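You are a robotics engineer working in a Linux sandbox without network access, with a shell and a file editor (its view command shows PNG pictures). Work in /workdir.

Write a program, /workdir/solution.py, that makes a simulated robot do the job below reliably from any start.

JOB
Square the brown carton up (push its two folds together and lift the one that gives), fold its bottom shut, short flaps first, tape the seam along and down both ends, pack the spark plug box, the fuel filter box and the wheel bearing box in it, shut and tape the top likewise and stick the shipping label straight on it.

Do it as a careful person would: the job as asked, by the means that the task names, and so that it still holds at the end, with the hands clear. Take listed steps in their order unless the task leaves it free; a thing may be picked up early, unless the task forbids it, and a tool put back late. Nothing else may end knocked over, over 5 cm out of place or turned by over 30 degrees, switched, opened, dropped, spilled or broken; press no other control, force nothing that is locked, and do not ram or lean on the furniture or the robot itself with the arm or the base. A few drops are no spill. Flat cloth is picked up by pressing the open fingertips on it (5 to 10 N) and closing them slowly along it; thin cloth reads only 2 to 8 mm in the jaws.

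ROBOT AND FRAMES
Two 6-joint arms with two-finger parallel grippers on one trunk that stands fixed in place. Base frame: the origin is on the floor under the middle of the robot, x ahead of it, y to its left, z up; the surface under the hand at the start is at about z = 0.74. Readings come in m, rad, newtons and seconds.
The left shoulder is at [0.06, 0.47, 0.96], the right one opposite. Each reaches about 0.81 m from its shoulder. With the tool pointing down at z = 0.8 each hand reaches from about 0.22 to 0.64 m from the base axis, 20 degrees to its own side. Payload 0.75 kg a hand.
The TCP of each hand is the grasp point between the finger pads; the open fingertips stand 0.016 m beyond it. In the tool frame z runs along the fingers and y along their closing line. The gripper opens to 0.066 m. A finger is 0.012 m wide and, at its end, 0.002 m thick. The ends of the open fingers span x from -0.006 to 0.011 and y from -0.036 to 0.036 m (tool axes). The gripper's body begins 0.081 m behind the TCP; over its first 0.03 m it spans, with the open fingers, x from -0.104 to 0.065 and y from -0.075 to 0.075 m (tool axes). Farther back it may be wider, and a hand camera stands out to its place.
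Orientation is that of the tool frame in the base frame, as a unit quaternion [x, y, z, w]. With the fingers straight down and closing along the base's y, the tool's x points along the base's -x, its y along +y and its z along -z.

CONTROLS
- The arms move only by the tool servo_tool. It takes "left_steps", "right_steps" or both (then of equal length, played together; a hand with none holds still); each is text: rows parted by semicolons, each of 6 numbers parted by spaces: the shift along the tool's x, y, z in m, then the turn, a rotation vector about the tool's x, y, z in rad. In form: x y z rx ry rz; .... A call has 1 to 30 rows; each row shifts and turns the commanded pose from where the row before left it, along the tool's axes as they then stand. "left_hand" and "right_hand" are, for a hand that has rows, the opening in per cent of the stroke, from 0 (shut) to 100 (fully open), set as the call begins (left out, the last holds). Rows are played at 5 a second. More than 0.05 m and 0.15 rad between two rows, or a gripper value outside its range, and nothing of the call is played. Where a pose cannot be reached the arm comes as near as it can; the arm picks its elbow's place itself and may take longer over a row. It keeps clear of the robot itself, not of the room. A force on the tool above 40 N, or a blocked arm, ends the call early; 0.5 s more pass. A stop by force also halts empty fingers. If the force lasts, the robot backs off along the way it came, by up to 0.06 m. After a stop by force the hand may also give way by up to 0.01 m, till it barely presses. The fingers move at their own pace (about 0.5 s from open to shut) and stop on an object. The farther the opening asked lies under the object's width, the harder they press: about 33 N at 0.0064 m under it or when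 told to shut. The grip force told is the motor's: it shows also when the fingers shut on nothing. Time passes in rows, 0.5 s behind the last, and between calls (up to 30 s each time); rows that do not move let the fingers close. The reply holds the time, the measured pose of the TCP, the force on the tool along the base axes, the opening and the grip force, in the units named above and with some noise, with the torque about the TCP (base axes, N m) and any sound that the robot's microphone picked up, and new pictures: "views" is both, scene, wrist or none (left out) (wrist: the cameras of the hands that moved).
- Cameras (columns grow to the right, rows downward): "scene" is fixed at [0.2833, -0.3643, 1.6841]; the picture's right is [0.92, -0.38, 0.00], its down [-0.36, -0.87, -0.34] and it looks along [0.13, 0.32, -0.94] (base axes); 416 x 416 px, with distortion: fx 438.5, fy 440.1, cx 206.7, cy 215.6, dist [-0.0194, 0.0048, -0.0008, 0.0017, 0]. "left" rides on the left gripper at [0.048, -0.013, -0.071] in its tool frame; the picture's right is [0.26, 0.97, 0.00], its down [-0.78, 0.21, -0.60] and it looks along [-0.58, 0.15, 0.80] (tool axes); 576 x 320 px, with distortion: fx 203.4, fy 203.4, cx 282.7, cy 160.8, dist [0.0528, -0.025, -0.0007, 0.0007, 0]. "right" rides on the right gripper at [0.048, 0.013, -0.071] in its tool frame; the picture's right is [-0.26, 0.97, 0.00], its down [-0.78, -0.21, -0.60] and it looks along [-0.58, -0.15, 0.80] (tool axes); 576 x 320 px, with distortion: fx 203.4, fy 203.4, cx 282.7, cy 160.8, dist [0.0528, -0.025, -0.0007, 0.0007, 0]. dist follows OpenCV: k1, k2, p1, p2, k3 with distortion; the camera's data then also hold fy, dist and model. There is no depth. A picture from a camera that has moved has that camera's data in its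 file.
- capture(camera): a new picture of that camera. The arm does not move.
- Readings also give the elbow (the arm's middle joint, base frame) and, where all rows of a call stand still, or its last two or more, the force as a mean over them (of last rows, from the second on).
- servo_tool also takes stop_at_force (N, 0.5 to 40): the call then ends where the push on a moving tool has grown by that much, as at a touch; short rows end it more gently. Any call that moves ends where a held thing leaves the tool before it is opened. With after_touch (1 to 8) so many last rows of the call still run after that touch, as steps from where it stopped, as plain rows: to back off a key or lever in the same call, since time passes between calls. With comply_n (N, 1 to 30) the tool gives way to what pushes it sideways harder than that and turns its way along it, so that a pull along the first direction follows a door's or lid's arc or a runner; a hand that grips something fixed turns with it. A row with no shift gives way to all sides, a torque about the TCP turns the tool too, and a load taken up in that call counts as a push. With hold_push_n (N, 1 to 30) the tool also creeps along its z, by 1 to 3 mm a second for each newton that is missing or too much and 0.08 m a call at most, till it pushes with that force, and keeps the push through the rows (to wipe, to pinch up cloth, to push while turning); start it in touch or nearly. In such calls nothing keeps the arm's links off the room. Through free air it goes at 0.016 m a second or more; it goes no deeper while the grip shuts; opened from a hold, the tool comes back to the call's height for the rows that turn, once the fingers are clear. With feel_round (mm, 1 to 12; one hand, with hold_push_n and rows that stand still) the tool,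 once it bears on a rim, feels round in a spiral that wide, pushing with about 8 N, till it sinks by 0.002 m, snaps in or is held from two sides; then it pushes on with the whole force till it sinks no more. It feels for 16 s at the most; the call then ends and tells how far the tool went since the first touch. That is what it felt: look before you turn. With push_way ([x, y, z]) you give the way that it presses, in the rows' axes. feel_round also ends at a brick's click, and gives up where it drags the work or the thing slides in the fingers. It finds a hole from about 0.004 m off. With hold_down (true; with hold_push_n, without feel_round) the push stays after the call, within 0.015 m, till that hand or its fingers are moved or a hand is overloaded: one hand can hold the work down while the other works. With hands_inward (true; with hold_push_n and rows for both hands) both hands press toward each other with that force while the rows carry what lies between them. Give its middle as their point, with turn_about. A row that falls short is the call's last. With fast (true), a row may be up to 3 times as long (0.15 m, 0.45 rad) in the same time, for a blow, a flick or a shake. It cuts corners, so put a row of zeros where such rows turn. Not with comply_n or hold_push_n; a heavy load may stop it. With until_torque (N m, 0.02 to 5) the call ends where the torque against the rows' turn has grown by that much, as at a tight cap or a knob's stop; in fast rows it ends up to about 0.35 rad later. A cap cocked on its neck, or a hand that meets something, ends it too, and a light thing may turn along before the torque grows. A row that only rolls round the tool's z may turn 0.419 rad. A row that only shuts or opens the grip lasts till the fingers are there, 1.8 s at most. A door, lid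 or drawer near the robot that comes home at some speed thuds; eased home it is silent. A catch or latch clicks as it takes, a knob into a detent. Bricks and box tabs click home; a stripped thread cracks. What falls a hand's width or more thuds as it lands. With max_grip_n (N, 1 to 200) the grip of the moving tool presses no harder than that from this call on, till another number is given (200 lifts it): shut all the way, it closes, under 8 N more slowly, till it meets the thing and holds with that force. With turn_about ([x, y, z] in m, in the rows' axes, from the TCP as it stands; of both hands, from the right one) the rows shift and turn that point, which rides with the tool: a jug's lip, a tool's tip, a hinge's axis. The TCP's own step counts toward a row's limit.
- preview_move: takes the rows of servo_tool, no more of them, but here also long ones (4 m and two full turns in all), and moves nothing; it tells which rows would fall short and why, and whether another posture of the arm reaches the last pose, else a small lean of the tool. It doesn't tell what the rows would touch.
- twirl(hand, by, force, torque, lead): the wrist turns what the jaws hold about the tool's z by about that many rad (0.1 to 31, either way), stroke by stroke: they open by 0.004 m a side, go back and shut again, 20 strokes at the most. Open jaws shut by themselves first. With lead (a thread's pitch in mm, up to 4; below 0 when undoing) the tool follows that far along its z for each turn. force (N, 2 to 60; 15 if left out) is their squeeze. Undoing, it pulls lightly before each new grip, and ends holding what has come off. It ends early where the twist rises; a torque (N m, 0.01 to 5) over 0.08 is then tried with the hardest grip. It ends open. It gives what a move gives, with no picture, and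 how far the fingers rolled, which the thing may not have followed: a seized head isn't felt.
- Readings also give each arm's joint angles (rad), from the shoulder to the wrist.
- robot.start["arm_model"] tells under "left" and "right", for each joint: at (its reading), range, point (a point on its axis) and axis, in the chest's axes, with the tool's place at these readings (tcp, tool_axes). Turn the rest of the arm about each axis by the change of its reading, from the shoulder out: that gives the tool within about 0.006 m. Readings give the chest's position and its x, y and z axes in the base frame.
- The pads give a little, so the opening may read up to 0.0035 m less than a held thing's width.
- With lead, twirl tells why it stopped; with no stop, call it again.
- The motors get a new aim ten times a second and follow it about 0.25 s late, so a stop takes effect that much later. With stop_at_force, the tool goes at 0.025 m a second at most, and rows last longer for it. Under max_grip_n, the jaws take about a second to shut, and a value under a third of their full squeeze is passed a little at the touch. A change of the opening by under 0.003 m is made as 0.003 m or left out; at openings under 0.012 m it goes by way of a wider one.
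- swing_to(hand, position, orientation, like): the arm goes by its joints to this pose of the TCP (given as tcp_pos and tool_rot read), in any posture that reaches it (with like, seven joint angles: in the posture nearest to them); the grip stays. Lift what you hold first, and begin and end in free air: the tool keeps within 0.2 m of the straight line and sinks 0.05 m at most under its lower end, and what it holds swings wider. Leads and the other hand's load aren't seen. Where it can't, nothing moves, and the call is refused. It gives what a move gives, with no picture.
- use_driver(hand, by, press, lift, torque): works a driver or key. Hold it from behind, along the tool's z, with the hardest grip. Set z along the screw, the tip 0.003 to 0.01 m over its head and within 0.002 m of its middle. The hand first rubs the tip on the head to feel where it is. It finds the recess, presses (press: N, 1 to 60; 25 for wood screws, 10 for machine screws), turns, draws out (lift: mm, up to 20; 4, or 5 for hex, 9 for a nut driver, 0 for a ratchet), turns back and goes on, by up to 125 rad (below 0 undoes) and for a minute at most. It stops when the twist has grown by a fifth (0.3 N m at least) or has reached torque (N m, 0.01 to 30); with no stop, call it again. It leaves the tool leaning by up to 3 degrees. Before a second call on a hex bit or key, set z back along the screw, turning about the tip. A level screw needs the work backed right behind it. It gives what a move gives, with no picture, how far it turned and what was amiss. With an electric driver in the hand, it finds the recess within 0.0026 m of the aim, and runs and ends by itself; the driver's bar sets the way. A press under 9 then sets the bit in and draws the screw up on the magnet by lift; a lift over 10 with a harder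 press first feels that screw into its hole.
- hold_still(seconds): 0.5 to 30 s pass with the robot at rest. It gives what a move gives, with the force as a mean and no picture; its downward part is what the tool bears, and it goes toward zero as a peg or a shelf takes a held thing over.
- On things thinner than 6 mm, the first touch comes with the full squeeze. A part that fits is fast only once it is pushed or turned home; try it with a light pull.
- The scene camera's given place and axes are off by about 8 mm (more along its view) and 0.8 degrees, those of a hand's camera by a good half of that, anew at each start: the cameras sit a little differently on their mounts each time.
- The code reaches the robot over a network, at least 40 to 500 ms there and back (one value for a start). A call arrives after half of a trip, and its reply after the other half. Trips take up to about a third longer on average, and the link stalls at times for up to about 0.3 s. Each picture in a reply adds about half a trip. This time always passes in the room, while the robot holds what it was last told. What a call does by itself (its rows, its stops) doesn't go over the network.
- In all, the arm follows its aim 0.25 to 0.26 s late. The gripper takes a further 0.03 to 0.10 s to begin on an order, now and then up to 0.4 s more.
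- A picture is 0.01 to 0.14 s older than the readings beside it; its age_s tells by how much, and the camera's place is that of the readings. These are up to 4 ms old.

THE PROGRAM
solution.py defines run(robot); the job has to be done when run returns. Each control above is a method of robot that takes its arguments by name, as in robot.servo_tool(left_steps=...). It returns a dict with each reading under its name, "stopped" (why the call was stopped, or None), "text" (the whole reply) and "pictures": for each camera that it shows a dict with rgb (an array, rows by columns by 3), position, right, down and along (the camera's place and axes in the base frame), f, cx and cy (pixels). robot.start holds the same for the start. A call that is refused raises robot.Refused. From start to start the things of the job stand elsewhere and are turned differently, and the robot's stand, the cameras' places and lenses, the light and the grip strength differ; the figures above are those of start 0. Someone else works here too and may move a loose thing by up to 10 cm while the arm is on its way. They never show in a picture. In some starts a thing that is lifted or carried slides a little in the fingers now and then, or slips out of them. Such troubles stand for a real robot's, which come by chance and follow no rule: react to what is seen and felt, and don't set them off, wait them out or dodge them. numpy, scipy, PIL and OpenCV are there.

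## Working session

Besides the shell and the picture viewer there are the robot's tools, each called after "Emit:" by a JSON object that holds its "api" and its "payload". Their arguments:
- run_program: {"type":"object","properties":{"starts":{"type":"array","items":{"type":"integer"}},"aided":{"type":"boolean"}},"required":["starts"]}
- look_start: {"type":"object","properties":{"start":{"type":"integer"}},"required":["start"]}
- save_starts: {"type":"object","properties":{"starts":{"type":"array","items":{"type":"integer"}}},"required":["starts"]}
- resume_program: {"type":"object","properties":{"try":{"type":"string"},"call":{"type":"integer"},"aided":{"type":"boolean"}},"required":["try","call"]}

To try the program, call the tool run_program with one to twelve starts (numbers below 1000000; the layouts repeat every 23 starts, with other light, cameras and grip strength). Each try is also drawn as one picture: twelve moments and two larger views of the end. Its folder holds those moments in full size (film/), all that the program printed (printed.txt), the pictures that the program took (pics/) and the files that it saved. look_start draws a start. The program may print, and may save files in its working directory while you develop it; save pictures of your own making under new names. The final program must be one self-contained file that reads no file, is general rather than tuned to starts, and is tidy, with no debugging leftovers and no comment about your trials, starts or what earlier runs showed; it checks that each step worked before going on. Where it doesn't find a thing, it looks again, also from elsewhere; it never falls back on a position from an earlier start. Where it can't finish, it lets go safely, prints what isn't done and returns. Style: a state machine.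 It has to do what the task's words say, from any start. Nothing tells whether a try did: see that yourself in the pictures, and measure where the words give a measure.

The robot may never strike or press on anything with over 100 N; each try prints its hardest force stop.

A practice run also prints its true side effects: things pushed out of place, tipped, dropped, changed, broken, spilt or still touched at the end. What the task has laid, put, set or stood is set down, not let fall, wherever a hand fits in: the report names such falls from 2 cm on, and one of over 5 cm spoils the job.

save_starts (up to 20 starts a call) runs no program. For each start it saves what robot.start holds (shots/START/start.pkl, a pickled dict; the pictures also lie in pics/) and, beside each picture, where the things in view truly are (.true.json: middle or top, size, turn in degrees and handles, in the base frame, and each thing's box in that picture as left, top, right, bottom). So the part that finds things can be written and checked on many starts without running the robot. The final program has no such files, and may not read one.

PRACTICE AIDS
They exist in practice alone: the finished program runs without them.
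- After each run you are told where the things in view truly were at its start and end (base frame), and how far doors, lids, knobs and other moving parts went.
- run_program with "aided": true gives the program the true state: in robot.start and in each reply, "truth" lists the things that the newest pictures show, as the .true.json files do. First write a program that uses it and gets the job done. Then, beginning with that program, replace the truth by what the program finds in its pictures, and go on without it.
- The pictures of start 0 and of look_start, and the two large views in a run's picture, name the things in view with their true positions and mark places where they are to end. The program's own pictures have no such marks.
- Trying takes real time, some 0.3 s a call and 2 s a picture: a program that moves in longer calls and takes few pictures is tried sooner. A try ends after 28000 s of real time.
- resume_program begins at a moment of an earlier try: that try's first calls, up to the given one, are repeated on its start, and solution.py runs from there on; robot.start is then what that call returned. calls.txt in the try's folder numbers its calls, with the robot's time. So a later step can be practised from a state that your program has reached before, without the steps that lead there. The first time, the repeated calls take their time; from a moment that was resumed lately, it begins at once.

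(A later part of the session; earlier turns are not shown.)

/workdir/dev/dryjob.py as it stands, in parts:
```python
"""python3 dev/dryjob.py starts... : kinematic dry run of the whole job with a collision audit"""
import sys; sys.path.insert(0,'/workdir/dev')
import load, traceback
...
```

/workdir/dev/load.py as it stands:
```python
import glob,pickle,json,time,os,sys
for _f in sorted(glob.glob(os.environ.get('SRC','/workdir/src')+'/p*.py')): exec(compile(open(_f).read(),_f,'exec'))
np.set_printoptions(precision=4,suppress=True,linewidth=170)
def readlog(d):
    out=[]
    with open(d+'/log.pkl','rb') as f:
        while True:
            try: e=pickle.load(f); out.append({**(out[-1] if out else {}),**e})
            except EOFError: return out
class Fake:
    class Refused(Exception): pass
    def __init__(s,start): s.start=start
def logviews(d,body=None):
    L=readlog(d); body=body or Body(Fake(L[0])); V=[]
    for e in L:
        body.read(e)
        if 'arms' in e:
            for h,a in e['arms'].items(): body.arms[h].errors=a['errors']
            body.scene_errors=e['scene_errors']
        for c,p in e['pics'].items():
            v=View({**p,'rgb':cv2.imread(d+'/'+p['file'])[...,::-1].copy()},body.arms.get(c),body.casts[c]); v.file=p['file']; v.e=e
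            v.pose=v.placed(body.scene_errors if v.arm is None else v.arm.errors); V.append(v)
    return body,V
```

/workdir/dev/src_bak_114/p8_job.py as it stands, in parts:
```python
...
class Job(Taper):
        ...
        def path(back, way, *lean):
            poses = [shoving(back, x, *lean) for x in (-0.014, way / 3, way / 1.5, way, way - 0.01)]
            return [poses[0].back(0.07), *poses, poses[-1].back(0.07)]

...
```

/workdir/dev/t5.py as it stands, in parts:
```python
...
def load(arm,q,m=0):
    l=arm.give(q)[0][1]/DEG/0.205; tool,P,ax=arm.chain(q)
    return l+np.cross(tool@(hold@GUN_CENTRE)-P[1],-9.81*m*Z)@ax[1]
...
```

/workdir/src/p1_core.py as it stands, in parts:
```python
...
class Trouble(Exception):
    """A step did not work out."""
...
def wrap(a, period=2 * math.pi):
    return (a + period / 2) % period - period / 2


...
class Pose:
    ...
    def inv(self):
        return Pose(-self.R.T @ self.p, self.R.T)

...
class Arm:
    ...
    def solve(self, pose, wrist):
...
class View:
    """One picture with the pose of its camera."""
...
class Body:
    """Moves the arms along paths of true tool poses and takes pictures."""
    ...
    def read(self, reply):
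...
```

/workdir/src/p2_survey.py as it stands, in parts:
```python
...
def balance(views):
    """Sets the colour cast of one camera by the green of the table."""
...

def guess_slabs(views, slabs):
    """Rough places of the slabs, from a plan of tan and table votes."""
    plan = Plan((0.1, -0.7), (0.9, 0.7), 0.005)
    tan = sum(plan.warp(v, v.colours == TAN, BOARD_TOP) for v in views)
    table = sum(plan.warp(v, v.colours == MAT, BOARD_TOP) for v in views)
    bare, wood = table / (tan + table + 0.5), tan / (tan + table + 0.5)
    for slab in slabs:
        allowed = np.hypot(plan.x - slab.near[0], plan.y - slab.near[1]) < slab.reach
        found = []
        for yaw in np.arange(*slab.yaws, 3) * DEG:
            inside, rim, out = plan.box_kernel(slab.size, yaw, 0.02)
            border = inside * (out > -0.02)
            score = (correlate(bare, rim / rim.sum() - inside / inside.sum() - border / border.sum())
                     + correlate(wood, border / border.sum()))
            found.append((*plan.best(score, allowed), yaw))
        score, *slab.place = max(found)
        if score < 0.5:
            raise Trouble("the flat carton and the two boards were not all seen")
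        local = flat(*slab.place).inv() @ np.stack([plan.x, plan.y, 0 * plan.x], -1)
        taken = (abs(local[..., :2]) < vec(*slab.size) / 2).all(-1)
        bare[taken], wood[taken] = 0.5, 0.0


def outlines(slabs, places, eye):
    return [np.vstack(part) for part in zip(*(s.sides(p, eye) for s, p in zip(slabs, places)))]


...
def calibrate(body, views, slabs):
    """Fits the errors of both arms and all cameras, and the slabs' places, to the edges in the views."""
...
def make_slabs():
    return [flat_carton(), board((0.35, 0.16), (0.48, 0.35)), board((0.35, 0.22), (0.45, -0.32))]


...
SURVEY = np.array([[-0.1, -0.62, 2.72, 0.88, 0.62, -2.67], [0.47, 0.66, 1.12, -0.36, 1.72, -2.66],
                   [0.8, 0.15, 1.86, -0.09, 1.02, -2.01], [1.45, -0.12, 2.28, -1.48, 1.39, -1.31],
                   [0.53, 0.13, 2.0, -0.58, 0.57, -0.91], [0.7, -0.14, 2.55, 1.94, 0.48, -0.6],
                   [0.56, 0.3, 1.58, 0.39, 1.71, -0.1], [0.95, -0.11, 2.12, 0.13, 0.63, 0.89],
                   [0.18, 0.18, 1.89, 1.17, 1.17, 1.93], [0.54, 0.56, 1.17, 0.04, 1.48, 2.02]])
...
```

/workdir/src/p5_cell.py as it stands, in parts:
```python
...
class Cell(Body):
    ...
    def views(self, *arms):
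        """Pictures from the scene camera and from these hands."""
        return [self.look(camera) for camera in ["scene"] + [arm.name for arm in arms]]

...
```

Emit:
{"api": "run_program", "payload": {"starts": [200,201,202,203,204,205,206,207,208,209,210,211]}}

```text
start 200: the program ran to its end; ended at 927 s after 644 calls; force stops 0; side effects: none; picture: runs/127_start200/film.png
truly, at the start (base frame, m): spark plug box middle [0.36, -0.302, 0.759], turned -90.0 degrees; brown carton inside top [0.443, 0.101, 0.818], turned -92.0 degrees; fuel filter box middle [0.436, -0.327, 0.763], turned -90.0 degrees; wheel bearing box middle [0.44, -0.217, 0.758], turned -90.0 degrees; shipping label middle [0.565, -0.292, 0.821], turned -90.0 degrees; spares board middle [0.485, -0.272, 0.743], turned -90.0 degrees; label feeder middle [0.591, -0.292, 0.783], turned -90.0 degrees; brown carton back bottom flap middle [0.394, -0.047, 0.751], turned to 0.0 degrees (shut 90.0, open 0.0); brown carton left bottom flap middle [0.404, 0.138, 0.748], turned to 0.0 degrees (shut 90.0, open 0.0); brown carton front bottom flap middle [0.399, 0.103, 0.742], turned to 0.0 degrees (shut 90.0, open 0.0); brown carton back wall middle [0.483, -0.05, 0.751], turned to 178.0 degrees (shut 90.0, open 0.0); brown carton back top flap middle [0.572, -0.053, 0.751], turned to 0.0 degrees (shut 90.0, open 0.0); brown carton left wall middle [0.489, 0.135, 0.748], turned to 2.0 degrees (shut 90.0, open 0.0); brown carton left top flap middle [0.574, 0.132, 0.748], turned to 0.0 degrees (shut 90.0, open 0.0); red tape gun middle [0.48, 0.329, 0.775], turned -4.0 degrees
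truly, at the end (base frame, m): brown carton middle [0.363, 0.12, 0.792], turned 44.0 degrees; shipping label middle [0.443, 0.042, 0.845], turned -46.0 degrees; red tape gun middle [0.482, 0.334, 0.775], turned -4.0 degrees; tape gun board middle [0.482, 0.329, 0.743], turned -94.0 degrees
truly, parts that move: brown carton back bottom flap turns from 90 (shut) to 0 (open) degrees: 0 at the start, -41.1 to 90.3 on the way, 90 at the end; brown carton left bottom flap turns from 90 (shut) to 0 (open) degrees: 0 at the start, 0 to 153.9 on the way, 89.9 at the end; brown carton front bottom flap turns from 90 (shut) to 0 (open) degrees: 0 at the start, -42.9 to 90.3 on the way, 90.2 at the end; brown carton back wall turns from 90 (shut) to 0 (open) degrees: 178 at the start, 45 to 178 on the way, 92.5 at the end; brown carton back top flap turns from 90 (shut) to 0 (open) degrees: 0 at the start, -113 to 90.3 on the way, 90.3 at the end; brown carton left wall turns from 90 (shut) to 0 (open) degrees: 2 at the start, 2 to 135 on the way, 87.5 at the end; brown carton left top flap turns from 90 (shut) to 0 (open) degrees: 0 at the start, 0 to 152.7 on the way, 90 at the end; brown carton right bottom flap turns from 90 (shut) to 0 (open) degrees: -0 at the start, -0 to 152.9 on the way, 89.7 at the end
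The job is done.

start 201: the program ran to its end; ended at 1039 s after 602 calls; force stops 0; side effects: none; picture: runs/127_start201/film.png
truly, at the start (base frame, m): spark plug box middle [0.357, -0.323, 0.759], turned -88.0 degrees; brown carton inside top [0.392, 0.097, 0.818], turned -85.0 degrees; fuel filter box middle [0.433, -0.346, 0.763], turned -88.0 degrees; wheel bearing box middle [0.434, -0.236, 0.758], turned -88.0 degrees; shipping label middle [0.562, -0.306, 0.821], turned -88.0 degrees; brown carton front bottom flap middle [0.348, 0.093, 0.742], turned to 0.0 degrees (shut 90.0, open 0.0); brown carton left bottom flap middle [0.349, 0.128, 0.748], turned to 0.0 degrees (shut 90.0, open 0.0); brown carton back bottom flap middle [0.362, -0.057, 0.751], turned to 0.0 degrees (shut 90.0, open 0.0); brown carton left wall middle [0.434, 0.136, 0.748], turned to 2.0 degrees (shut 90.0, open 0.0); brown carton back wall middle [0.45, -0.049, 0.751], turned to 178.0 degrees (shut 90.0, open 0.0); brown carton right bottom flap middle [0.369, -0.091, 0.744], turned to -0.0 degrees (shut 90.0, open 0.0); brown carton right wall middle [0.453, -0.084, 0.744], turned to 2.0 degrees (shut 90.0, open 0.0); brown carton left top flap middle [0.518, 0.143, 0.748], turned to 0.0 degrees (shut 90.0, open 0.0); brown carton front top flap middle [0.525, 0.109, 0.742], turned to 0.0 degrees (shut 90.0, open 0.0); brown carton back top flap middle [0.539, -0.041, 0.751], turned to 0.0 degrees (shut 90.0, open 0.0); label feeder middle [0.588, -0.305, 0.783], turned -88.0 degrees
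truly, at the end (base frame, m): brown carton middle [0.371, 0.121, 0.792], turned 43.0 degrees; shipping label middle [0.447, 0.041, 0.845], turned -46.0 degrees; red tape gun middle [0.531, 0.34, 0.775], turned 9.0 degrees; tape gun board middle [0.533, 0.342, 0.743], turned -81.0 degrees; spares board middle [0.481, -0.289, 0.743], turned -88.0 degrees
truly, parts that move: brown carton front bottom flap turns from 90 (shut) to 0 (open) degrees: 0 at the start, -43.3 to 90.3 on the way, 90.1 at the end; brown carton left bottom flap turns from 90 (shut) to 0 (open) degrees: 0 at the start, 0 to 153.5 on the way, 89.9 at the end; brown carton back bottom flap turns from 90 (shut) to 0 (open) degrees: 0 at the start, -42.4 to 90.3 on the way, 90 at the end; brown carton left wall turns from 90 (shut) to 0 (open) degrees: 2 at the start, 2 to 135 on the way, 88 at the end; brown carton back wall turns from 90 (shut) to 0 (open) degrees: 178 at the start, 45 to 178 on the way, 92 at the end; brown carton right bottom flap turns from 90 (shut) to 0 (open) degrees: -0 at the start, -0 to 152.5 on the way, 89.9 at the end; brown carton right wall turns from 90 (shut) to 0 (open) degrees: 2 at the start, 2 to 135 on the way, 88 at the end; brown carton left top flap turns from 90 (shut) to 0 (open) degrees: 0 at the start, 0 to 153.2 on the way, 90 at the end
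The job is done.

start 202: the program ran to its end; ended at 894 s after 581 calls; force stops 0; side effects: none; picture: runs/127_start202/film.png
truly, at the start (base frame, m): spark plug box middle [0.295, -0.321, 0.759], turned -88.0 degrees; brown carton inside top [0.361, 0.114, 0.818], turned -102.0 degrees; fuel filter box middle [0.371, -0.343, 0.763], turned -88.0 degrees; wheel bearing box middle [0.371, -0.233, 0.758], turned -88.0 degrees; shipping label middle [0.499, -0.302, 0.821], turned -88.0 degrees; brown carton back wall middle [0.373, -0.042, 0.751], turned to 178.0 degrees (shut 90.0, open 0.0); brown carton back bottom flap middle [0.286, -0.023, 0.751], turned to 0.0 degrees (shut 90.0, open 0.0); brown carton front bottom flap middle [0.318, 0.123, 0.742], turned to 0.0 degrees (shut 90.0, open 0.0); brown carton left bottom flap middle [0.329, 0.157, 0.748], turned to 0.0 degrees (shut 90.0, open 0.0); brown carton left wall middle [0.412, 0.139, 0.748], turned to 2.0 degrees (shut 90.0, open 0.0); brown carton right bottom flap middle [0.282, -0.059, 0.744], turned to -0.0 degrees (shut 90.0, open 0.0); brown carton right wall middle [0.365, -0.077, 0.744], turned to 2.0 degrees (shut 90.0, open 0.0); brown carton back top flap middle [0.46, -0.061, 0.751], turned to 0.0 degrees (shut 90.0, open 0.0); brown carton front top flap middle [0.492, 0.085, 0.742], turned to 0.0 degrees (shut 90.0, open 0.0); brown carton left top flap middle [0.495, 0.12, 0.748], turned to 0.0 degrees (shut 90.0, open 0.0); spares board middle [0.418, -0.286, 0.743], turned -88.0 degrees
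truly, at the end (base frame, m): brown carton middle [0.361, 0.123, 0.792], turned 44.0 degrees; shipping label middle [0.443, 0.046, 0.845], turned -47.0 degrees; red tape gun middle [0.495, 0.345, 0.775], turned 0.0 degrees; spares board middle [0.418, -0.286, 0.743], turned -88.0 degrees; tape gun board middle [0.503, 0.344, 0.743], turned -88.0 degrees; label feeder middle [0.525, -0.301, 0.783], turned -88.0 degrees; washing tub middle [0.62, -0.565, 0.79], turned 180.0 degrees
truly, parts that move: brown carton back wall turns from 90 (shut) to 0 (open) degrees: 178 at the start, 45 to 178 on the way, 91.8 at the end; brown carton back bottom flap turns from 90 (shut) to 0 (open) degrees: 0 at the start, -40.4 to 90.3 on the way, 90 at the end; brown carton front bottom flap turns from 90 (shut) to 0 (open) degrees: 0 at the start, -44.4 to 90.3 on the way, 90.1 at the end; brown carton left bottom flap turns from 90 (shut) to 0 (open) degrees: 0 at the start, 0 to 153.7 on the way, 89.9 at the end; brown carton left wall turns from 90 (shut) to 0 (open) degrees: 2 at the start, 2 to 135 on the way, 88.2 at the end; brown carton right bottom flap turns from 90 (shut) to 0 (open) degrees: -0 at the start, -0 to 152.9 on the way, 89.8 at the end; brown carton right wall turns from 90 (shut) to 0 (open) degrees: 2 at the start, 2 to 135 on the way, 88.2 at the end; brown carton back top flap turns from 90 (shut) to 0 (open) degrees: 0 at the start, -113 to 90.3 on the way, 90.3 at the end
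The job is done.

start 203: the program ran to its end; ended at 931 s after 626 calls; force stops 0; side effects: none; picture: runs/127_start203/film.png
truly, at the start (base frame, m): spark plug box middle [0.305, -0.31, 0.759], turned -91.0 degrees; brown carton inside top [0.347, 0.103, 0.818], turned -86.0 degrees; fuel filter box middle [0.379, -0.336, 0.763], turned -91.0 degrees; wheel bearing box middle [0.386, -0.227, 0.758], turned -91.0 degrees; shipping label middle [0.51, -0.304, 0.821], turned -91.0 degrees; brown carton front bottom flap middle [0.303, 0.1, 0.742], turned to 0.0 degrees (shut 90.0, open 0.0); brown carton left bottom flap middle [0.305, 0.135, 0.748], turned to 0.0 degrees (shut 90.0, open 0.0); brown carton left wall middle [0.389, 0.142, 0.748], turned to 2.0 degrees (shut 90.0, open 0.0); brown carton back bottom flap middle [0.315, -0.05, 0.751], turned to 0.0 degrees (shut 90.0, open 0.0); brown carton back wall middle [0.403, -0.043, 0.751], turned to 178.0 degrees (shut 90.0, open 0.0); brown carton right bottom flap middle [0.321, -0.084, 0.744], turned to -0.0 degrees (shut 90.0, open 0.0); brown carton right wall middle [0.406, -0.078, 0.744], turned to 2.0 degrees (shut 90.0, open 0.0); brown carton front top flap middle [0.48, 0.113, 0.742], turned to 0.0 degrees (shut 90.0, open 0.0); brown carton left top flap middle [0.474, 0.148, 0.748], turned to 0.0 degrees (shut 90.0, open 0.0); brown carton back top flap middle [0.492, -0.036, 0.751], turned to 0.0 degrees (shut 90.0, open 0.0); label feeder middle [0.536, -0.305, 0.783], turned -91.0 degrees
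truly, at the end (base frame, m): brown carton middle [0.368, 0.127, 0.792], turned 43.0 degrees; shipping label middle [0.445, 0.049, 0.845], turned -46.0 degrees; spares board middle [0.43, -0.282, 0.743], turned -91.0 degrees; label feeder middle [0.536, -0.304, 0.783], turned -91.0 degrees; red tape gun middle [0.547, 0.343, 0.775], turned 7.0 degrees
truly, parts that move: brown carton front bottom flap turns from 90 (shut) to 0 (open) degrees: 0 at the start, -44.1 to 90.3 on the way, 90.1 at the end; brown carton left bottom flap turns from 90 (shut) to 0 (open) degrees: 0 at the start, 0 to 154.2 on the way, 89.8 at the end; brown carton left wall turns from 90 (shut) to 0 (open) degrees: 2 at the start, 2 to 135 on the way, 87.5 at the end; brown carton back bottom flap turns from 90 (shut) to 0 (open) degrees: 0 at the start, -42.8 to 90.3 on the way, 90 at the end; brown carton back wall turns from 90 (shut) to 0 (open) degrees: 178 at the start, 45 to 178 on the way, 92.5 at the end; brown carton right bottom flap turns from 90 (shut) to 0 (open) degrees: -0 at the start, -0 to 153.1 on the way, 89.8 at the end; brown carton right wall turns from 90 (shut) to 0 (open) degrees: 2 at the start, 2 to 135 on the way, 87.5 at the end; brown carton front top flap turns from 90 (shut) to 0 (open) degrees: 0 at the start, -113.3 to 90.3 on the way, 90.3 at the end
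The job is done.

start 204: the program ran to its end; ended at 1080 s after 639 calls; force stops 0; side effects: none; picture: runs/127_start204/film.png
truly, at the start (base frame, m): spark plug box middle [0.355, -0.325, 0.759], turned -90.0 degrees; brown carton inside top [0.42, 0.105, 0.818], turned -90.0 degrees; fuel filter box middle [0.43, -0.35, 0.763], turned -90.0 degrees; wheel bearing box middle [0.435, -0.24, 0.758], turned -90.0 degrees; shipping label middle [0.56, -0.315, 0.821], turned -90.0 degrees; brown carton front bottom flap middle [0.376, 0.105, 0.742], turned to 0.0 degrees (shut 90.0, open 0.0); brown carton left bottom flap middle [0.38, 0.14, 0.748], turned to 0.0 degrees (shut 90.0, open 0.0); brown carton back bottom flap middle [0.376, -0.045, 0.751], turned to 0.0 degrees (shut 90.0, open 0.0); spares board middle [0.48, -0.295, 0.743], turned -90.0 degrees; brown carton left wall middle [0.465, 0.14, 0.748], turned to 2.0 degrees (shut 90.0, open 0.0); brown carton back wall middle [0.465, -0.045, 0.751], turned to 178.0 degrees (shut 90.0, open 0.0); label feeder middle [0.586, -0.315, 0.783], turned -90.0 degrees; brown carton left top flap middle [0.55, 0.14, 0.748], turned to 0.0 degrees (shut 90.0, open 0.0); brown carton front top flap middle [0.554, 0.105, 0.742], turned to 0.0 degrees (shut 90.0, open 0.0); brown carton back top flap middle [0.554, -0.045, 0.751], turned to 0.0 degrees (shut 90.0, open 0.0)
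truly, at the end (base frame, m): brown carton middle [0.368, 0.119, 0.792], turned 43.0 degrees; shipping label middle [0.445, 0.037, 0.845], turned -47.0 degrees; red tape gun middle [0.477, 0.34, 0.775], turned -1.0 degrees; tape gun board middle [0.48, 0.34, 0.743], turned -90.0 degrees; spares board middle [0.48, -0.295, 0.743], turned -90.0 degrees
truly, parts that move: brown carton front bottom flap turns from 90 (shut) to 0 (open) degrees: 0 at the start, -43.1 to 90.3 on the way, 90.1 at the end; brown carton left bottom flap turns from 90 (shut) to 0 (open) degrees: 0 at the start, 0 to 153.8 on the way, 89.9 at the end; brown carton back bottom flap turns from 90 (shut) to 0 (open) degrees: 0 at the start, -42.1 to 90.3 on the way, 90.1 at the end; brown carton left wall turns from 90 (shut) to 0 (open) degrees: 2 at the start, 2 to 135 on the way, 88 at the end; brown carton back wall turns from 90 (shut) to 0 (open) degrees: 178 at the start, 45 to 178 on the way, 92 at the end; brown carton left top flap turns from 90 (shut) to 0 (open) degrees: 0 at the start, 0 to 153.2 on the way, 90 at the end; brown carton front top flap turns from 90 (shut) to 0 (open) degrees: 0 at the start, -113.3 to 90.3 on the way, 90.3 at the end; brown carton back top flap turns from 90 (shut) to 0 (open) degrees: 0 at the start, -115.8 to 90.3 on the way, 90.3 at the end
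The job is done.

start 205: the program ran to its end; ended at 1101 s after 623 calls; force stops 0; side effects: none; picture: runs/127_start205/film.png
truly, at the start (base frame, m): spark plug box middle [0.355, -0.325, 0.759], turned -90.0 degrees; brown carton inside top [0.42, 0.105, 0.818], turned -90.0 degrees; fuel filter box middle [0.43, -0.35, 0.763], turned -90.0 degrees; wheel bearing box middle [0.435, -0.24, 0.758], turned -90.0 degrees; shipping label middle [0.56, -0.315, 0.821], turned -90.0 degrees; brown carton left bottom flap middle [0.38, 0.14, 0.748], turned to 0.0 degrees (shut 90.0, open 0.0); brown carton front bottom flap middle [0.376, 0.105, 0.742], turned to 0.0 degrees (shut 90.0, open 0.0); brown carton left wall middle [0.465, 0.14, 0.748], turned to 2.0 degrees (shut 90.0, open 0.0); brown carton back bottom flap middle [0.376, -0.045, 0.751], turned to 0.0 degrees (shut 90.0, open 0.0); brown carton back wall middle [0.465, -0.045, 0.751], turned to 178.0 degrees (shut 90.0, open 0.0); brown carton left top flap middle [0.55, 0.14, 0.748], turned to 0.0 degrees (shut 90.0, open 0.0); brown carton front top flap middle [0.554, 0.105, 0.742], turned to 0.0 degrees (shut 90.0, open 0.0); spares board middle [0.48, -0.295, 0.743], turned -90.0 degrees; brown carton back top flap middle [0.554, -0.045, 0.751], turned to 0.0 degrees (shut 90.0, open 0.0); label feeder middle [0.586, -0.315, 0.783], turned -90.0 degrees; red tape gun middle [0.479, 0.34, 0.775], turned 0.0 degrees
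truly, at the end (base frame, m): brown carton middle [0.368, 0.121, 0.792], turned 43.0 degrees; shipping label middle [0.448, 0.041, 0.845], turned -46.0 degrees; red tape gun middle [0.479, 0.34, 0.775], turned 0.0 degrees; tape gun board middle [0.48, 0.34, 0.743], turned -90.0 degrees; spares board middle [0.48, -0.295, 0.743], turned -90.0 degrees
truly, parts that move: brown carton left bottom flap turns from 90 (shut) to 0 (open) degrees: 0 at the start, 0 to 153.7 on the way, 89.9 at the end; brown carton front bottom flap turns from 90 (shut) to 0 (open) degrees: 0 at the start, -42.1 to 90.3 on the way, 90.1 at the end; brown carton left wall turns from 90 (shut) to 0 (open) degrees: 2 at the start, 2 to 135 on the way, 88.1 at the end; brown carton back bottom flap turns from 90 (shut) to 0 (open) degrees: 0 at the start, -44.5 to 90.3 on the way, 90 at the end; brown carton back wall turns from 90 (shut) to 0 (open) degrees: 178 at the start, 45 to 178 on the way, 91.9 at the end; brown carton left top flap turns from 90 (shut) to 0 (open) degrees: 0 at the start, 0 to 152.7 on the way, 90 at the end; brown carton front top flap turns from 90 (shut) to 0 (open) degrees: 0 at the start, -113.5 to 90.3 on the way, 90.3 at the end; brown carton back top flap turns from 90 (shut) to 0 (open) degrees: 0 at the start, -112.9 to 90.3 on the way, 90.3 at the end
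The job is done.

start 206: the program ran to its end; ended at 1013 s after 617 calls; force stops 0; side effects: none; picture: runs/127_start206/film.png
truly, at the start (base frame, m): spark plug box middle [0.355, -0.325, 0.759], turned -90.0 degrees; brown carton inside top [0.42, 0.105, 0.818], turned -90.0 degrees; fuel filter box middle [0.43, -0.35, 0.763], turned -90.0 degrees; wheel bearing box middle [0.435, -0.24, 0.758], turned -90.0 degrees; shipping label middle [0.56, -0.315, 0.821], turned -90.0 degrees; spares board middle [0.48, -0.295, 0.743], turned -90.0 degrees; brown carton left bottom flap middle [0.38, 0.14, 0.748], turned to 0.0 degrees (shut 90.0, open 0.0); brown carton front bottom flap middle [0.376, 0.105, 0.742], turned to 0.0 degrees (shut 90.0, open 0.0); label feeder middle [0.586, -0.315, 0.783], turned -90.0 degrees; brown carton back bottom flap middle [0.376, -0.045, 0.751], turned to 0.0 degrees (shut 90.0, open 0.0); brown carton left wall middle [0.465, 0.14, 0.748], turned to 2.0 degrees (shut 90.0, open 0.0); brown carton right bottom flap middle [0.38, -0.08, 0.744], turned to -0.0 degrees (shut 90.0, open 0.0); brown carton back wall middle [0.465, -0.045, 0.751], turned to 178.0 degrees (shut 90.0, open 0.0); brown carton left top flap middle [0.55, 0.14, 0.748], turned to 0.0 degrees (shut 90.0, open 0.0); brown carton front top flap middle [0.554, 0.105, 0.742], turned to 0.0 degrees (shut 90.0, open 0.0); brown carton back top flap middle [0.554, -0.045, 0.751], turned to 0.0 degrees (shut 90.0, open 0.0)
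truly, at the end (base frame, m): brown carton middle [0.369, 0.119, 0.792], turned 43.0 degrees; shipping label middle [0.448, 0.038, 0.845], turned -47.0 degrees; red tape gun middle [0.47, 0.336, 0.775], turned -1.0 degrees; tape gun board middle [0.48, 0.34, 0.743], turned -90.0 degrees; spares board middle [0.48, -0.295, 0.743], turned -90.0 degrees
truly, parts that move: brown carton left bottom flap turns from 90 (shut) to 0 (open) degrees: 0 at the start, 0 to 153.5 on the way, 89.8 at the end; brown carton front bottom flap turns from 90 (shut) to 0 (open) degrees: 0 at the start, -46.4 to 90.3 on the way, 90.1 at the end; brown carton back bottom flap turns from 90 (shut) to 0 (open) degrees: 0 at the start, -41.3 to 90.3 on the way, 90.1 at the end; brown carton left wall turns from 90 (shut) to 0 (open) degrees: 2 at the start, 2 to 135 on the way, 88.3 at the end; brown carton right bottom flap turns from 90 (shut) to 0 (open) degrees: -0 at the start, -0 to 152.6 on the way, 89.8 at the end; brown carton back wall turns from 90 (shut) to 0 (open) degrees: 178 at the start, 45 to 178 on the way, 91.7 at the end; brown carton left top flap turns from 90 (shut) to 0 (open) degrees: 0 at the start, 0 to 152.8 on the way, 90 at the end; brown carton front top flap turns from 90 (shut) to 0 (open) degrees: 0 at the start, -112.6 to 90.3 on the way, 90.3 at the end
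The job is done.

start 207: the program ran to its end; ended at 934 s after 620 calls; force stops 0; side effects: none; picture: runs/127_start207/film.png
truly, at the start (base frame, m): spark plug box middle [0.336, -0.331, 0.759], turned -89.0 degrees; brown carton inside top [0.417, 0.08, 0.818], turned -82.0 degrees; fuel filter box middle [0.411, -0.354, 0.763], turned -89.0 degrees; wheel bearing box middle [0.414, -0.244, 0.758], turned -89.0 degrees; shipping label middle [0.541, -0.317, 0.821], turned -89.0 degrees; label feeder middle [0.567, -0.316, 0.783], turned -89.0 degrees; spares board middle [0.46, -0.298, 0.743], turned -89.0 degrees; brown carton left bottom flap middle [0.372, 0.11, 0.748], turned to 0.0 degrees (shut 90.0, open 0.0); brown carton front bottom flap middle [0.373, 0.075, 0.742], turned to 0.0 degrees (shut 90.0, open 0.0); brown carton left wall middle [0.456, 0.121, 0.748], turned to 2.0 degrees (shut 90.0, open 0.0); brown carton back bottom flap middle [0.393, -0.074, 0.751], turned to 0.0 degrees (shut 90.0, open 0.0); brown carton left top flap middle [0.541, 0.132, 0.748], turned to 0.0 degrees (shut 90.0, open 0.0); brown carton back wall middle [0.481, -0.062, 0.751], turned to 178.0 degrees (shut 90.0, open 0.0); brown carton front top flap middle [0.549, 0.098, 0.742], turned to 0.0 degrees (shut 90.0, open 0.0); brown carton right bottom flap middle [0.401, -0.108, 0.744], turned to -0.0 degrees (shut 90.0, open 0.0); brown carton right wall middle [0.485, -0.097, 0.744], turned to 2.0 degrees (shut 90.0, open 0.0)
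truly, at the end (base frame, m): brown carton middle [0.369, 0.122, 0.792], turned 42.0 degrees; shipping label middle [0.444, 0.039, 0.845], turned -46.0 degrees; red tape gun middle [0.49, 0.318, 0.775], turned -4.0 degrees; spares board middle [0.461, -0.298, 0.743], turned -89.0 degrees; tape gun board middle [0.503, 0.324, 0.743], turned -90.0 degrees; label feeder middle [0.567, -0.316, 0.783], turned -89.0 degrees
truly, parts that move: brown carton left bottom flap turns from 90 (shut) to 0 (open) degrees: 0 at the start, 0 to 152.9 on the way, 89.9 at the end; brown carton front bottom flap turns from 90 (shut) to 0 (open) degrees: 0 at the start, -42.9 to 90.3 on the way, 90.1 at the end; brown carton left wall turns from 90 (shut) to 0 (open) degrees: 2 at the start, 2 to 135 on the way, 88.5 at the end; brown carton back bottom flap turns from 90 (shut) to 0 (open) degrees: 0 at the start, -40.4 to 90.3 on the way, 90.1 at the end; brown carton left top flap turns from 90 (shut) to 0 (open) degrees: 0 at the start, 0 to 153 on the way, 90 at the end; brown carton back wall turns from 90 (shut) to 0 (open) degrees: 178 at the start, 45 to 178 on the way, 91.5 at the end; brown carton front top flap turns from 90 (shut) to 0 (open) degrees: 0 at the start, -114.9 to 90.3 on the way, 90.3 at the end; brown carton right bottom flap turns from 90 (shut) to 0 (open) degrees: -0 at the start, -0 to 152.3 on the way, 89.8 at the end
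The job is done.

start 208: the program ran to its end; ended at 1054 s after 699 calls; force stops 0; side effects: none; picture: runs/127_start208/film.png
truly, at the start (base frame, m): spark plug box middle [0.282, -0.351, 0.759], turned -91.0 degrees; brown carton inside top [0.346, 0.067, 0.818], turned -93.0 degrees; fuel filter box middle [0.357, -0.377, 0.763], turned -91.0 degrees; wheel bearing box middle [0.363, -0.267, 0.758], turned -91.0 degrees; shipping label middle [0.488, -0.343, 0.821], turned -91.0 degrees; brown carton front bottom flap middle [0.302, 0.07, 0.742], turned to 0.0 degrees (shut 90.0, open 0.0); brown carton back bottom flap middle [0.293, -0.08, 0.751], turned to 0.0 degrees (shut 90.0, open 0.0); brown carton left bottom flap middle [0.307, 0.105, 0.748], turned to 0.0 degrees (shut 90.0, open 0.0); brown carton back wall middle [0.382, -0.085, 0.751], turned to 178.0 degrees (shut 90.0, open 0.0); brown carton left wall middle [0.392, 0.1, 0.748], turned to 2.0 degrees (shut 90.0, open 0.0); brown carton right bottom flap middle [0.295, -0.115, 0.744], turned to -0.0 degrees (shut 90.0, open 0.0); brown carton right wall middle [0.38, -0.12, 0.744], turned to 2.0 degrees (shut 90.0, open 0.0); label feeder middle [0.514, -0.343, 0.783], turned -91.0 degrees; brown carton left top flap middle [0.477, 0.095, 0.748], turned to 0.0 degrees (shut 90.0, open 0.0); brown carton front top flap middle [0.479, 0.06, 0.742], turned to 0.0 degrees (shut 90.0, open 0.0); brown carton back top flap middle [0.471, -0.09, 0.751], turned to 0.0 degrees (shut 90.0, open 0.0)
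truly, at the end (base frame, m): brown carton middle [0.367, 0.122, 0.792], turned 42.0 degrees; shipping label middle [0.446, 0.04, 0.845], turned -47.0 degrees; spares board middle [0.408, -0.322, 0.743], turned -91.0 degrees; red tape gun middle [0.444, 0.306, 0.775], turned 5.0 degrees; label feeder middle [0.514, -0.343, 0.783], turned -91.0 degrees; tape gun board middle [0.45, 0.309, 0.743], turned -85.0 degrees
truly, parts that move: brown carton front bottom flap turns from 90 (shut) to 0 (open) degrees: 0 at the start, -42.7 to 90.3 on the way, 90.1 at the end; brown carton back bottom flap turns from 90 (shut) to 0 (open) degrees: 0 at the start, -45.3 to 90.3 on the way, 90.1 at the end; brown carton left bottom flap turns from 90 (shut) to 0 (open) degrees: 0 at the start, 0 to 153.8 on the way, 89.9 at the end; brown carton back wall turns from 90 (shut) to 0 (open) degrees: 178 at the start, 45 to 178 on the way, 91.7 at the end; brown carton left wall turns from 90 (shut) to 0 (open) degrees: 2 at the start, 2 to 135 on the way, 88.3 at the end; brown carton right bottom flap turns from 90 (shut) to 0 (open) degrees: -0 at the start, -0 to 153.5 on the way, 89.8 at the end; brown carton right wall turns from 90 (shut) to 0 (open) degrees: 2 at the start, 2 to 135 on the way, 88.3 at the end; brown carton left top flap turns from 90 (shut) to 0 (open) degrees: 0 at the start, 0 to 153.2 on the way, 90 at the end
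In take_stock: the flat carton and the two boards were not all seen.
In take_stock: the flat carton and the two boards were not all seen.
The job is done.

start 209: the program ran to its end; ended at 1013 s after 589 calls; force stops 0; side effects: none; picture: runs/127_start209/film.png
truly, at the start (base frame, m): spark plug box middle [0.366, -0.309, 0.759], turned -91.0 degrees; brown carton inside top [0.421, 0.121, 0.818], turned -92.0 degrees; fuel filter box middle [0.44, -0.336, 0.763], turned -91.0 degrees; wheel bearing box middle [0.447, -0.226, 0.758], turned -91.0 degrees; shipping label middle [0.571, -0.303, 0.821], turned -91.0 degrees; brown carton left bottom flap middle [0.382, 0.157, 0.748], turned to 0.0 degrees (shut 90.0, open 0.0); brown carton front bottom flap middle [0.377, 0.122, 0.742], turned to 0.0 degrees (shut 90.0, open 0.0); brown carton left wall middle [0.467, 0.154, 0.748], turned to 2.0 degrees (shut 90.0, open 0.0); brown carton back bottom flap middle [0.371, -0.027, 0.751], turned to 0.0 degrees (shut 90.0, open 0.0); spares board middle [0.491, -0.282, 0.743], turned -91.0 degrees; brown carton back wall middle [0.46, -0.031, 0.751], turned to 178.0 degrees (shut 90.0, open 0.0); label feeder middle [0.597, -0.303, 0.783], turned -91.0 degrees; brown carton left top flap middle [0.552, 0.151, 0.748], turned to 0.0 degrees (shut 90.0, open 0.0); brown carton back top flap middle [0.549, -0.034, 0.751], turned to 0.0 degrees (shut 90.0, open 0.0); brown carton front top flap middle [0.555, 0.116, 0.742], turned to 0.0 degrees (shut 90.0, open 0.0); red tape gun middle [0.551, 0.339, 0.775], turned 1.0 degrees
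truly, at the end (base frame, m): brown carton middle [0.367, 0.123, 0.792], turned 43.0 degrees; shipping label middle [0.445, 0.045, 0.845], turned -46.0 degrees; red tape gun middle [0.544, 0.334, 0.775], turned -1.0 degrees
truly, parts that move: brown carton left bottom flap turns from 90 (shut) to 0 (open) degrees: 0 at the start, 0 to 153.2 on the way, 89.9 at the end; brown carton front bottom flap turns from 90 (shut) to 0 (open) degrees: 0 at the start, -41.4 to 90.3 on the way, 90 at the end; brown carton left wall turns from 90 (shut) to 0 (open) degrees: 2 at the start, 2 to 135 on the way, 87.8 at the end; brown carton back bottom flap turns from 90 (shut) to 0 (open) degrees: 0 at the start, -45.4 to 90.3 on the way, 90 at the end; brown carton back wall turns from 90 (shut) to 0 (open) degrees: 178 at the start, 45 to 178 on the way, 92.2 at the end; brown carton left top flap turns from 90 (shut) to 0 (open) degrees: 0 at the start, 0 to 152.8 on the way, 90 at the end; brown carton back top flap turns from 90 (shut) to 0 (open) degrees: 0 at the start, -114.1 to 90.3 on the way, 90.3 at the end; brown carton front top flap turns from 90 (shut) to 0 (open) degrees: 0 at the start, -113.1 to 90.3 on the way, 90.3 at the end
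The job is done.

start 210: the program ran to its end; ended at 897 s after 610 calls; force stops 0; side effects: none; picture: runs/127_start210/film.png
truly, at the start (base frame, m): spark plug box middle [0.29, -0.354, 0.759], turned -95.0 degrees; brown carton inside top [0.338, 0.072, 0.818], turned -78.0 degrees; fuel filter box middle [0.363, -0.385, 0.763], turned -95.0 degrees; wheel bearing box middle [0.377, -0.276, 0.758], turned -95.0 degrees; shipping label middle [0.495, -0.361, 0.821], turned -95.0 degrees; brown carton back bottom flap middle [0.326, -0.084, 0.751], turned to 0.0 degrees (shut 90.0, open 0.0); brown carton front bottom flap middle [0.295, 0.063, 0.742], turned to 0.0 degrees (shut 90.0, open 0.0); brown carton right bottom flap middle [0.337, -0.117, 0.744], turned to -0.0 degrees (shut 90.0, open 0.0); brown carton left bottom flap middle [0.292, 0.098, 0.748], turned to 0.0 degrees (shut 90.0, open 0.0); brown carton back wall middle [0.413, -0.065, 0.751], turned to 178.0 degrees (shut 90.0, open 0.0); brown carton right wall middle [0.42, -0.1, 0.744], turned to 2.0 degrees (shut 90.0, open 0.0); brown carton left wall middle [0.375, 0.116, 0.748], turned to 2.0 degrees (shut 90.0, open 0.0); brown carton back top flap middle [0.5, -0.047, 0.751], turned to 0.0 degrees (shut 90.0, open 0.0); label feeder middle [0.521, -0.363, 0.783], turned -95.0 degrees; brown carton front top flap middle [0.469, 0.1, 0.742], turned to 0.0 degrees (shut 90.0, open 0.0); brown carton right top flap middle [0.503, -0.082, 0.744], turned to -0.0 degrees (shut 90.0, open 0.0)
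truly, at the end (base frame, m): brown carton middle [0.369, 0.121, 0.792], turned 43.0 degrees; shipping label middle [0.448, 0.04, 0.845], turned -46.0 degrees; spares board middle [0.417, -0.334, 0.743], turned -95.0 degrees; label feeder middle [0.521, -0.363, 0.783], turned -95.0 degrees; red tape gun middle [0.486, 0.307, 0.775], turned 0.0 degrees; tape gun board middle [0.486, 0.308, 0.743], turned -90.0 degrees
truly, parts that move: brown carton back bottom flap turns from 90 (shut) to 0 (open) degrees: 0 at the start, -43.2 to 90.3 on the way, 90.1 at the end; brown carton front bottom flap turns from 90 (shut) to 0 (open) degrees: 0 at the start, -41.2 to 90.3 on the way, 90.1 at the end; brown carton right bottom flap turns from 90 (shut) to 0 (open) degrees: -0 at the start, -0 to 153.2 on the way, 89.8 at the end; brown carton left bottom flap turns from 90 (shut) to 0 (open) degrees: 0 at the start, 0 to 154 on the way, 89.9 at the end; brown carton back wall turns from 90 (shut) to 0 (open) degrees: 178 at the start, 45 to 178 on the way, 92 at the end; brown carton right wall turns from 90 (shut) to 0 (open) degrees: 2 at the start, 2 to 135 on the way, 88 at the end; brown carton left wall turns from 90 (shut) to 0 (open) degrees: 2 at the start, 2 to 135 on the way, 88 at the end; brown carton back top flap turns from 90 (shut) to 0 (open) degrees: 0 at the start, -114.7 to 90.3 on the way, 90.3 at the end
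In square: the flat carton was lifted as a whole.
The job is done.

start 211: the program ran to its end; ended at 968 s after 609 calls; force stops 0; side effects: none; picture: runs/127_start211/film.png
truly, at the start (base frame, m): spark plug box middle [0.299, -0.354, 0.759], turned -88.0 degrees; brown carton inside top [0.364, 0.077, 0.818], turned -67.0 degrees; fuel filter box middle [0.374, -0.377, 0.763], turned -88.0 degrees; wheel bearing box middle [0.376, -0.267, 0.758], turned -88.0 degrees; shipping label middle [0.503, -0.338, 0.821], turned -88.0 degrees; brown carton left bottom flap middle [0.314, 0.094, 0.748], turned to 0.0 degrees (shut 90.0, open 0.0); brown carton front bottom flap middle [0.323, 0.06, 0.742], turned to 0.0 degrees (shut 90.0, open 0.0); spares board middle [0.423, -0.32, 0.743], turned -88.0 degrees; brown carton left wall middle [0.392, 0.126, 0.748], turned to 2.0 degrees (shut 90.0, open 0.0); brown carton back bottom flap middle [0.381, -0.079, 0.751], turned to 0.0 degrees (shut 90.0, open 0.0); label feeder middle [0.529, -0.337, 0.783], turned -88.0 degrees; brown carton back wall middle [0.463, -0.045, 0.751], turned to 178.0 degrees (shut 90.0, open 0.0); brown carton left top flap middle [0.47, 0.159, 0.748], turned to 0.0 degrees (shut 90.0, open 0.0); brown carton front top flap middle [0.488, 0.128, 0.742], turned to 0.0 degrees (shut 90.0, open 0.0); brown carton back top flap middle [0.545, -0.011, 0.751], turned to 0.0 degrees (shut 90.0, open 0.0); red tape gun middle [0.407, 0.333, 0.775], turned 2.0 degrees
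truly, at the end (base frame, m): brown carton middle [0.365, 0.12, 0.792], turned 43.0 degrees; shipping label middle [0.442, 0.039, 0.845], turned -46.0 degrees; red tape gun middle [0.406, 0.331, 0.775], turned 1.0 degrees; tape gun board middle [0.409, 0.332, 0.743], turned -88.0 degrees; spares board middle [0.423, -0.32, 0.743], turned -88.0 degrees; label feeder middle [0.529, -0.337, 0.783], turned -88.0 degrees
truly, parts that move: brown carton left bottom flap turns from 90 (shut) to 0 (open) degrees: 0 at the start, 0 to 154.1 on the way, 89.9 at the end; brown carton front bottom flap turns from 90 (shut) to 0 (open) degrees: 0 at the start, -42.1 to 90.3 on the way, 90 at the end; brown carton left wall turns from 90 (shut) to 0 (open) degrees: 2 at the start, 2 to 135 on the way, 87.5 at the end; brown carton back bottom flap turns from 90 (shut) to 0 (open) degrees: 0 at the start, -43 to 90.3 on the way, 90.1 at the end; brown carton back wall turns from 90 (shut) to 0 (open) degrees: 178 at the start, 45 to 178 on the way, 92.5 at the end; brown carton left top flap turns from 90 (shut) to 0 (open) degrees: 0 at the start, 0 to 152.3 on the way, 90 at the end; brown carton front top flap turns from 90 (shut) to 0 (open) degrees: 0 at the start, -113.9 to 90.3 on the way, 90.3 at the end; brown carton back top flap turns from 90 (shut) to 0 (open) degrees: 0 at the start, -112.3 to 90.3 on the way, 90.3 at the end
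In square: the flat carton was lifted as a whole.
The job is done.
```

View /workdir/runs/127_start208/film.png

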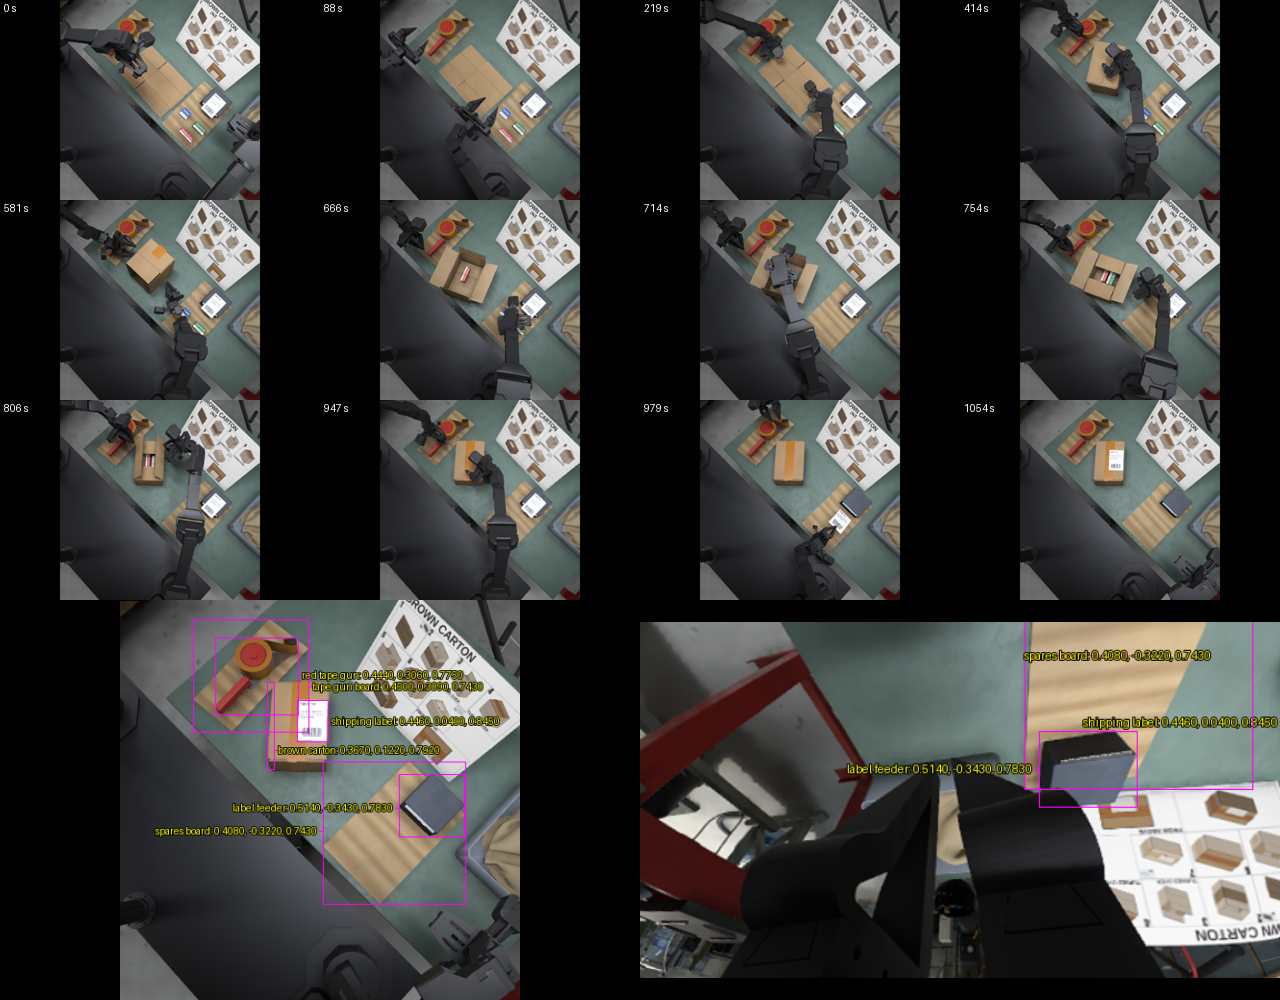

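```bash
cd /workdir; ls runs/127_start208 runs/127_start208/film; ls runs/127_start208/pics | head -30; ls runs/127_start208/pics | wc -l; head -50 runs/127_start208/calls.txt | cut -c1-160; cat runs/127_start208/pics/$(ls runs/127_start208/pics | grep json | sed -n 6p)
```

```text
runs/127_start208:
calls.txt
film
film.png
pics
printed.txt
solution.py

runs/127_start208/film:
00_0s.png
01_88s.png
02_219s.png
03_414s.png
04_581s.png
05_666s.png
06_714s.png
07_754s.png
08_806s.png
09_947s.png
10_979s.png
11_1054s.png
000_left.json
000_left.png
000_right.json
000_right.png
000_scene.json
000_scene.png
003_scene.json
003_scene.png
007_left.json
007_left.png
008_right.json
008_right.png
012_left.json
012_left.png
013_right.json
013_right.png
016_left.json
016_left.png
017_right.json
017_right.png
021_left.json
021_left.png
022_right.json
022_right.png
026_left.json
026_left.png
027_right.json
027_right.png
031_left.json
031_left.png
432
1 2.5 s swing_to
2 4.0 s swing_to
3 4.2 s capture
4 8.1 s servo_tool
5 9.2 s hold_still
6 9.3 s capture
7 9.5 s capture
8 13.2 s servo_tool
9 14.3 s hold_still
10 14.5 s capture
11 14.7 s capture
12 16.8 s servo_tool
13 17.9 s hold_still
14 18.1 s capture
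15 18.3 s capture
16 21.1 s servo_tool
17 22.3 s hold_still
18 22.4 s capture
19 22.6 s capture
20 26.3 s servo_tool
21 27.4 s hold_still
22 27.5 s capture
23 27.7 s capture
24 32.4 s servo_tool
25 33.5 s hold_still
26 33.7 s capture
27 33.8 s capture
28 37.0 s servo_tool
29 38.1 s hold_still
30 38.2 s capture
31 38.3 s capture
32 40.6 s servo_tool
33 41.8 s hold_still
34 41.9 s capture
35 42.1 s capture
36 46.6 s servo_tool
37 47.8 s hold_still
38 47.9 s capture
39 48.1 s capture
40 50.8 s servo_tool
41 51.9 s hold_still
42 52.0 s capture
43 52.2 s capture
44 55.7 s servo_tool
45 59.0 s servo_tool
46 59.8 s servo_tool
47 61.0 s servo_tool
48 64.1 s servo_tool
49 65.3 s servo_tool
50 68.3 s servo_tool
{"position": [0.2744, -0.4787, 0.9762], "right": [-0.8003, 0.0216, -0.5992], "down": [-0.509, 0.5035, 0.6981], "along": [0.3167, 0.8637, -0.392], "f": 203.4, "cx": 282.7, "cy": 160.8, "fy": 203.4, "dist": [0.0528, -0.025, -0.0007, 0.0007, 0], "model": "radial", "age_s": 0.114}
```

```bash
cd /workdir/dev; cat > resurvey.py <<'E'
"""offline survey from a plain run's pics: views(run_dir, k) for the k-th survey"""
import sys; sys.path.insert(0,'/workdir/dev')
from load import *
B0=pickle.load(open('/workdir/runs/077_start1/cal.pkl','rb'))[0]
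def pics(d):
    return sorted((int(os.path.basename(f).split('_')[0]),os.path.basename(f).split('_')[1][:-5],f) for f in glob.glob(d+'/pics/*.json') if 'true' not in f)
def survey_views(d,k=0):
    body=Body(Fake(readlog('/workdir/runs/077_start1')[0])); P=[p for p in pics(d) if p[0]>0][21*k:21*k+21]; V=[]
    for i,(n,c,f) in enumerate(P):
        p=json.load(open(f)); p['rgb']=cv2.imread(f[:-5]+'.png')[...,::-1].copy(); arm=body.arms.get(c)
        if arm:
            u,_,v=np.linalg.svd(np.column_stack([p[k] for k in ("right","down","along")]))
            arm.q=arm.solve(Pose(p['position'],u@v)@B0.arms[c].seat.inv(),1); q0=SURVEY[(i-1)//2]; arm.q=q0+wrap(arm.q-q0)
            assert abs(arm.q-q0).max()<0.25,(n,c,arm.q,q0)
        V.append(View(p,arm,body.casts[c])); V[-1].file=f[:-5]+'.png'
    for arm in (None,body.left,body.right): balance([v for v in V if v.arm is arm])
    return body,V
E
cat > /tmp/t1.py <<'E'
import sys; sys.path.insert(0,'/workdir/dev')
from resurvey import *
import load, inspect
src=open('/workdir/src/p2_survey.py').read()
src=src[src.index('def guess_slabs'):src.index('def outlines')].replace('        if score < 0.5:\n            raise Trouble("the flat carton and the two boards were not all seen")\n','        print("%.2f"%score,np.round(slab.place,3),end=" | ")\n')
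exec(src,load.__dict__)
for d,ks in [('208',(0,1,2))]+[(str(n),(0,)) for n in range(200,212) if n!=208]:
  for k in ks:
    body,V=survey_views('/workdir/runs/127_start'+d,k); slabs=make_slabs(); print(d,k,{c:v.round(2) for c,v in body.casts.items()})
    for _ in range(2):
        load.guess_slabs(V,slabs); calibrate(body,V,slabs); print()
E
python3 /tmp/t1.py
```

```text
Traceback (most recent call last):
  File "/tmp/t1.py", line 2, in <module>
    from resurvey import *
  File "/workdir/dev/resurvey.py", line 4, in <module>
    B0=pickle.load(open('/workdir/runs/077_start1/cal.pkl','rb'))[0]
                   ~~~~^^^^^^^^^^^^^^^^^^^^^^^^^^^^^^^^^^^^^^^^^
FileNotFoundError: [Errno 2] No such file or directory: '/workdir/runs/077_start1/cal.pkl'
```

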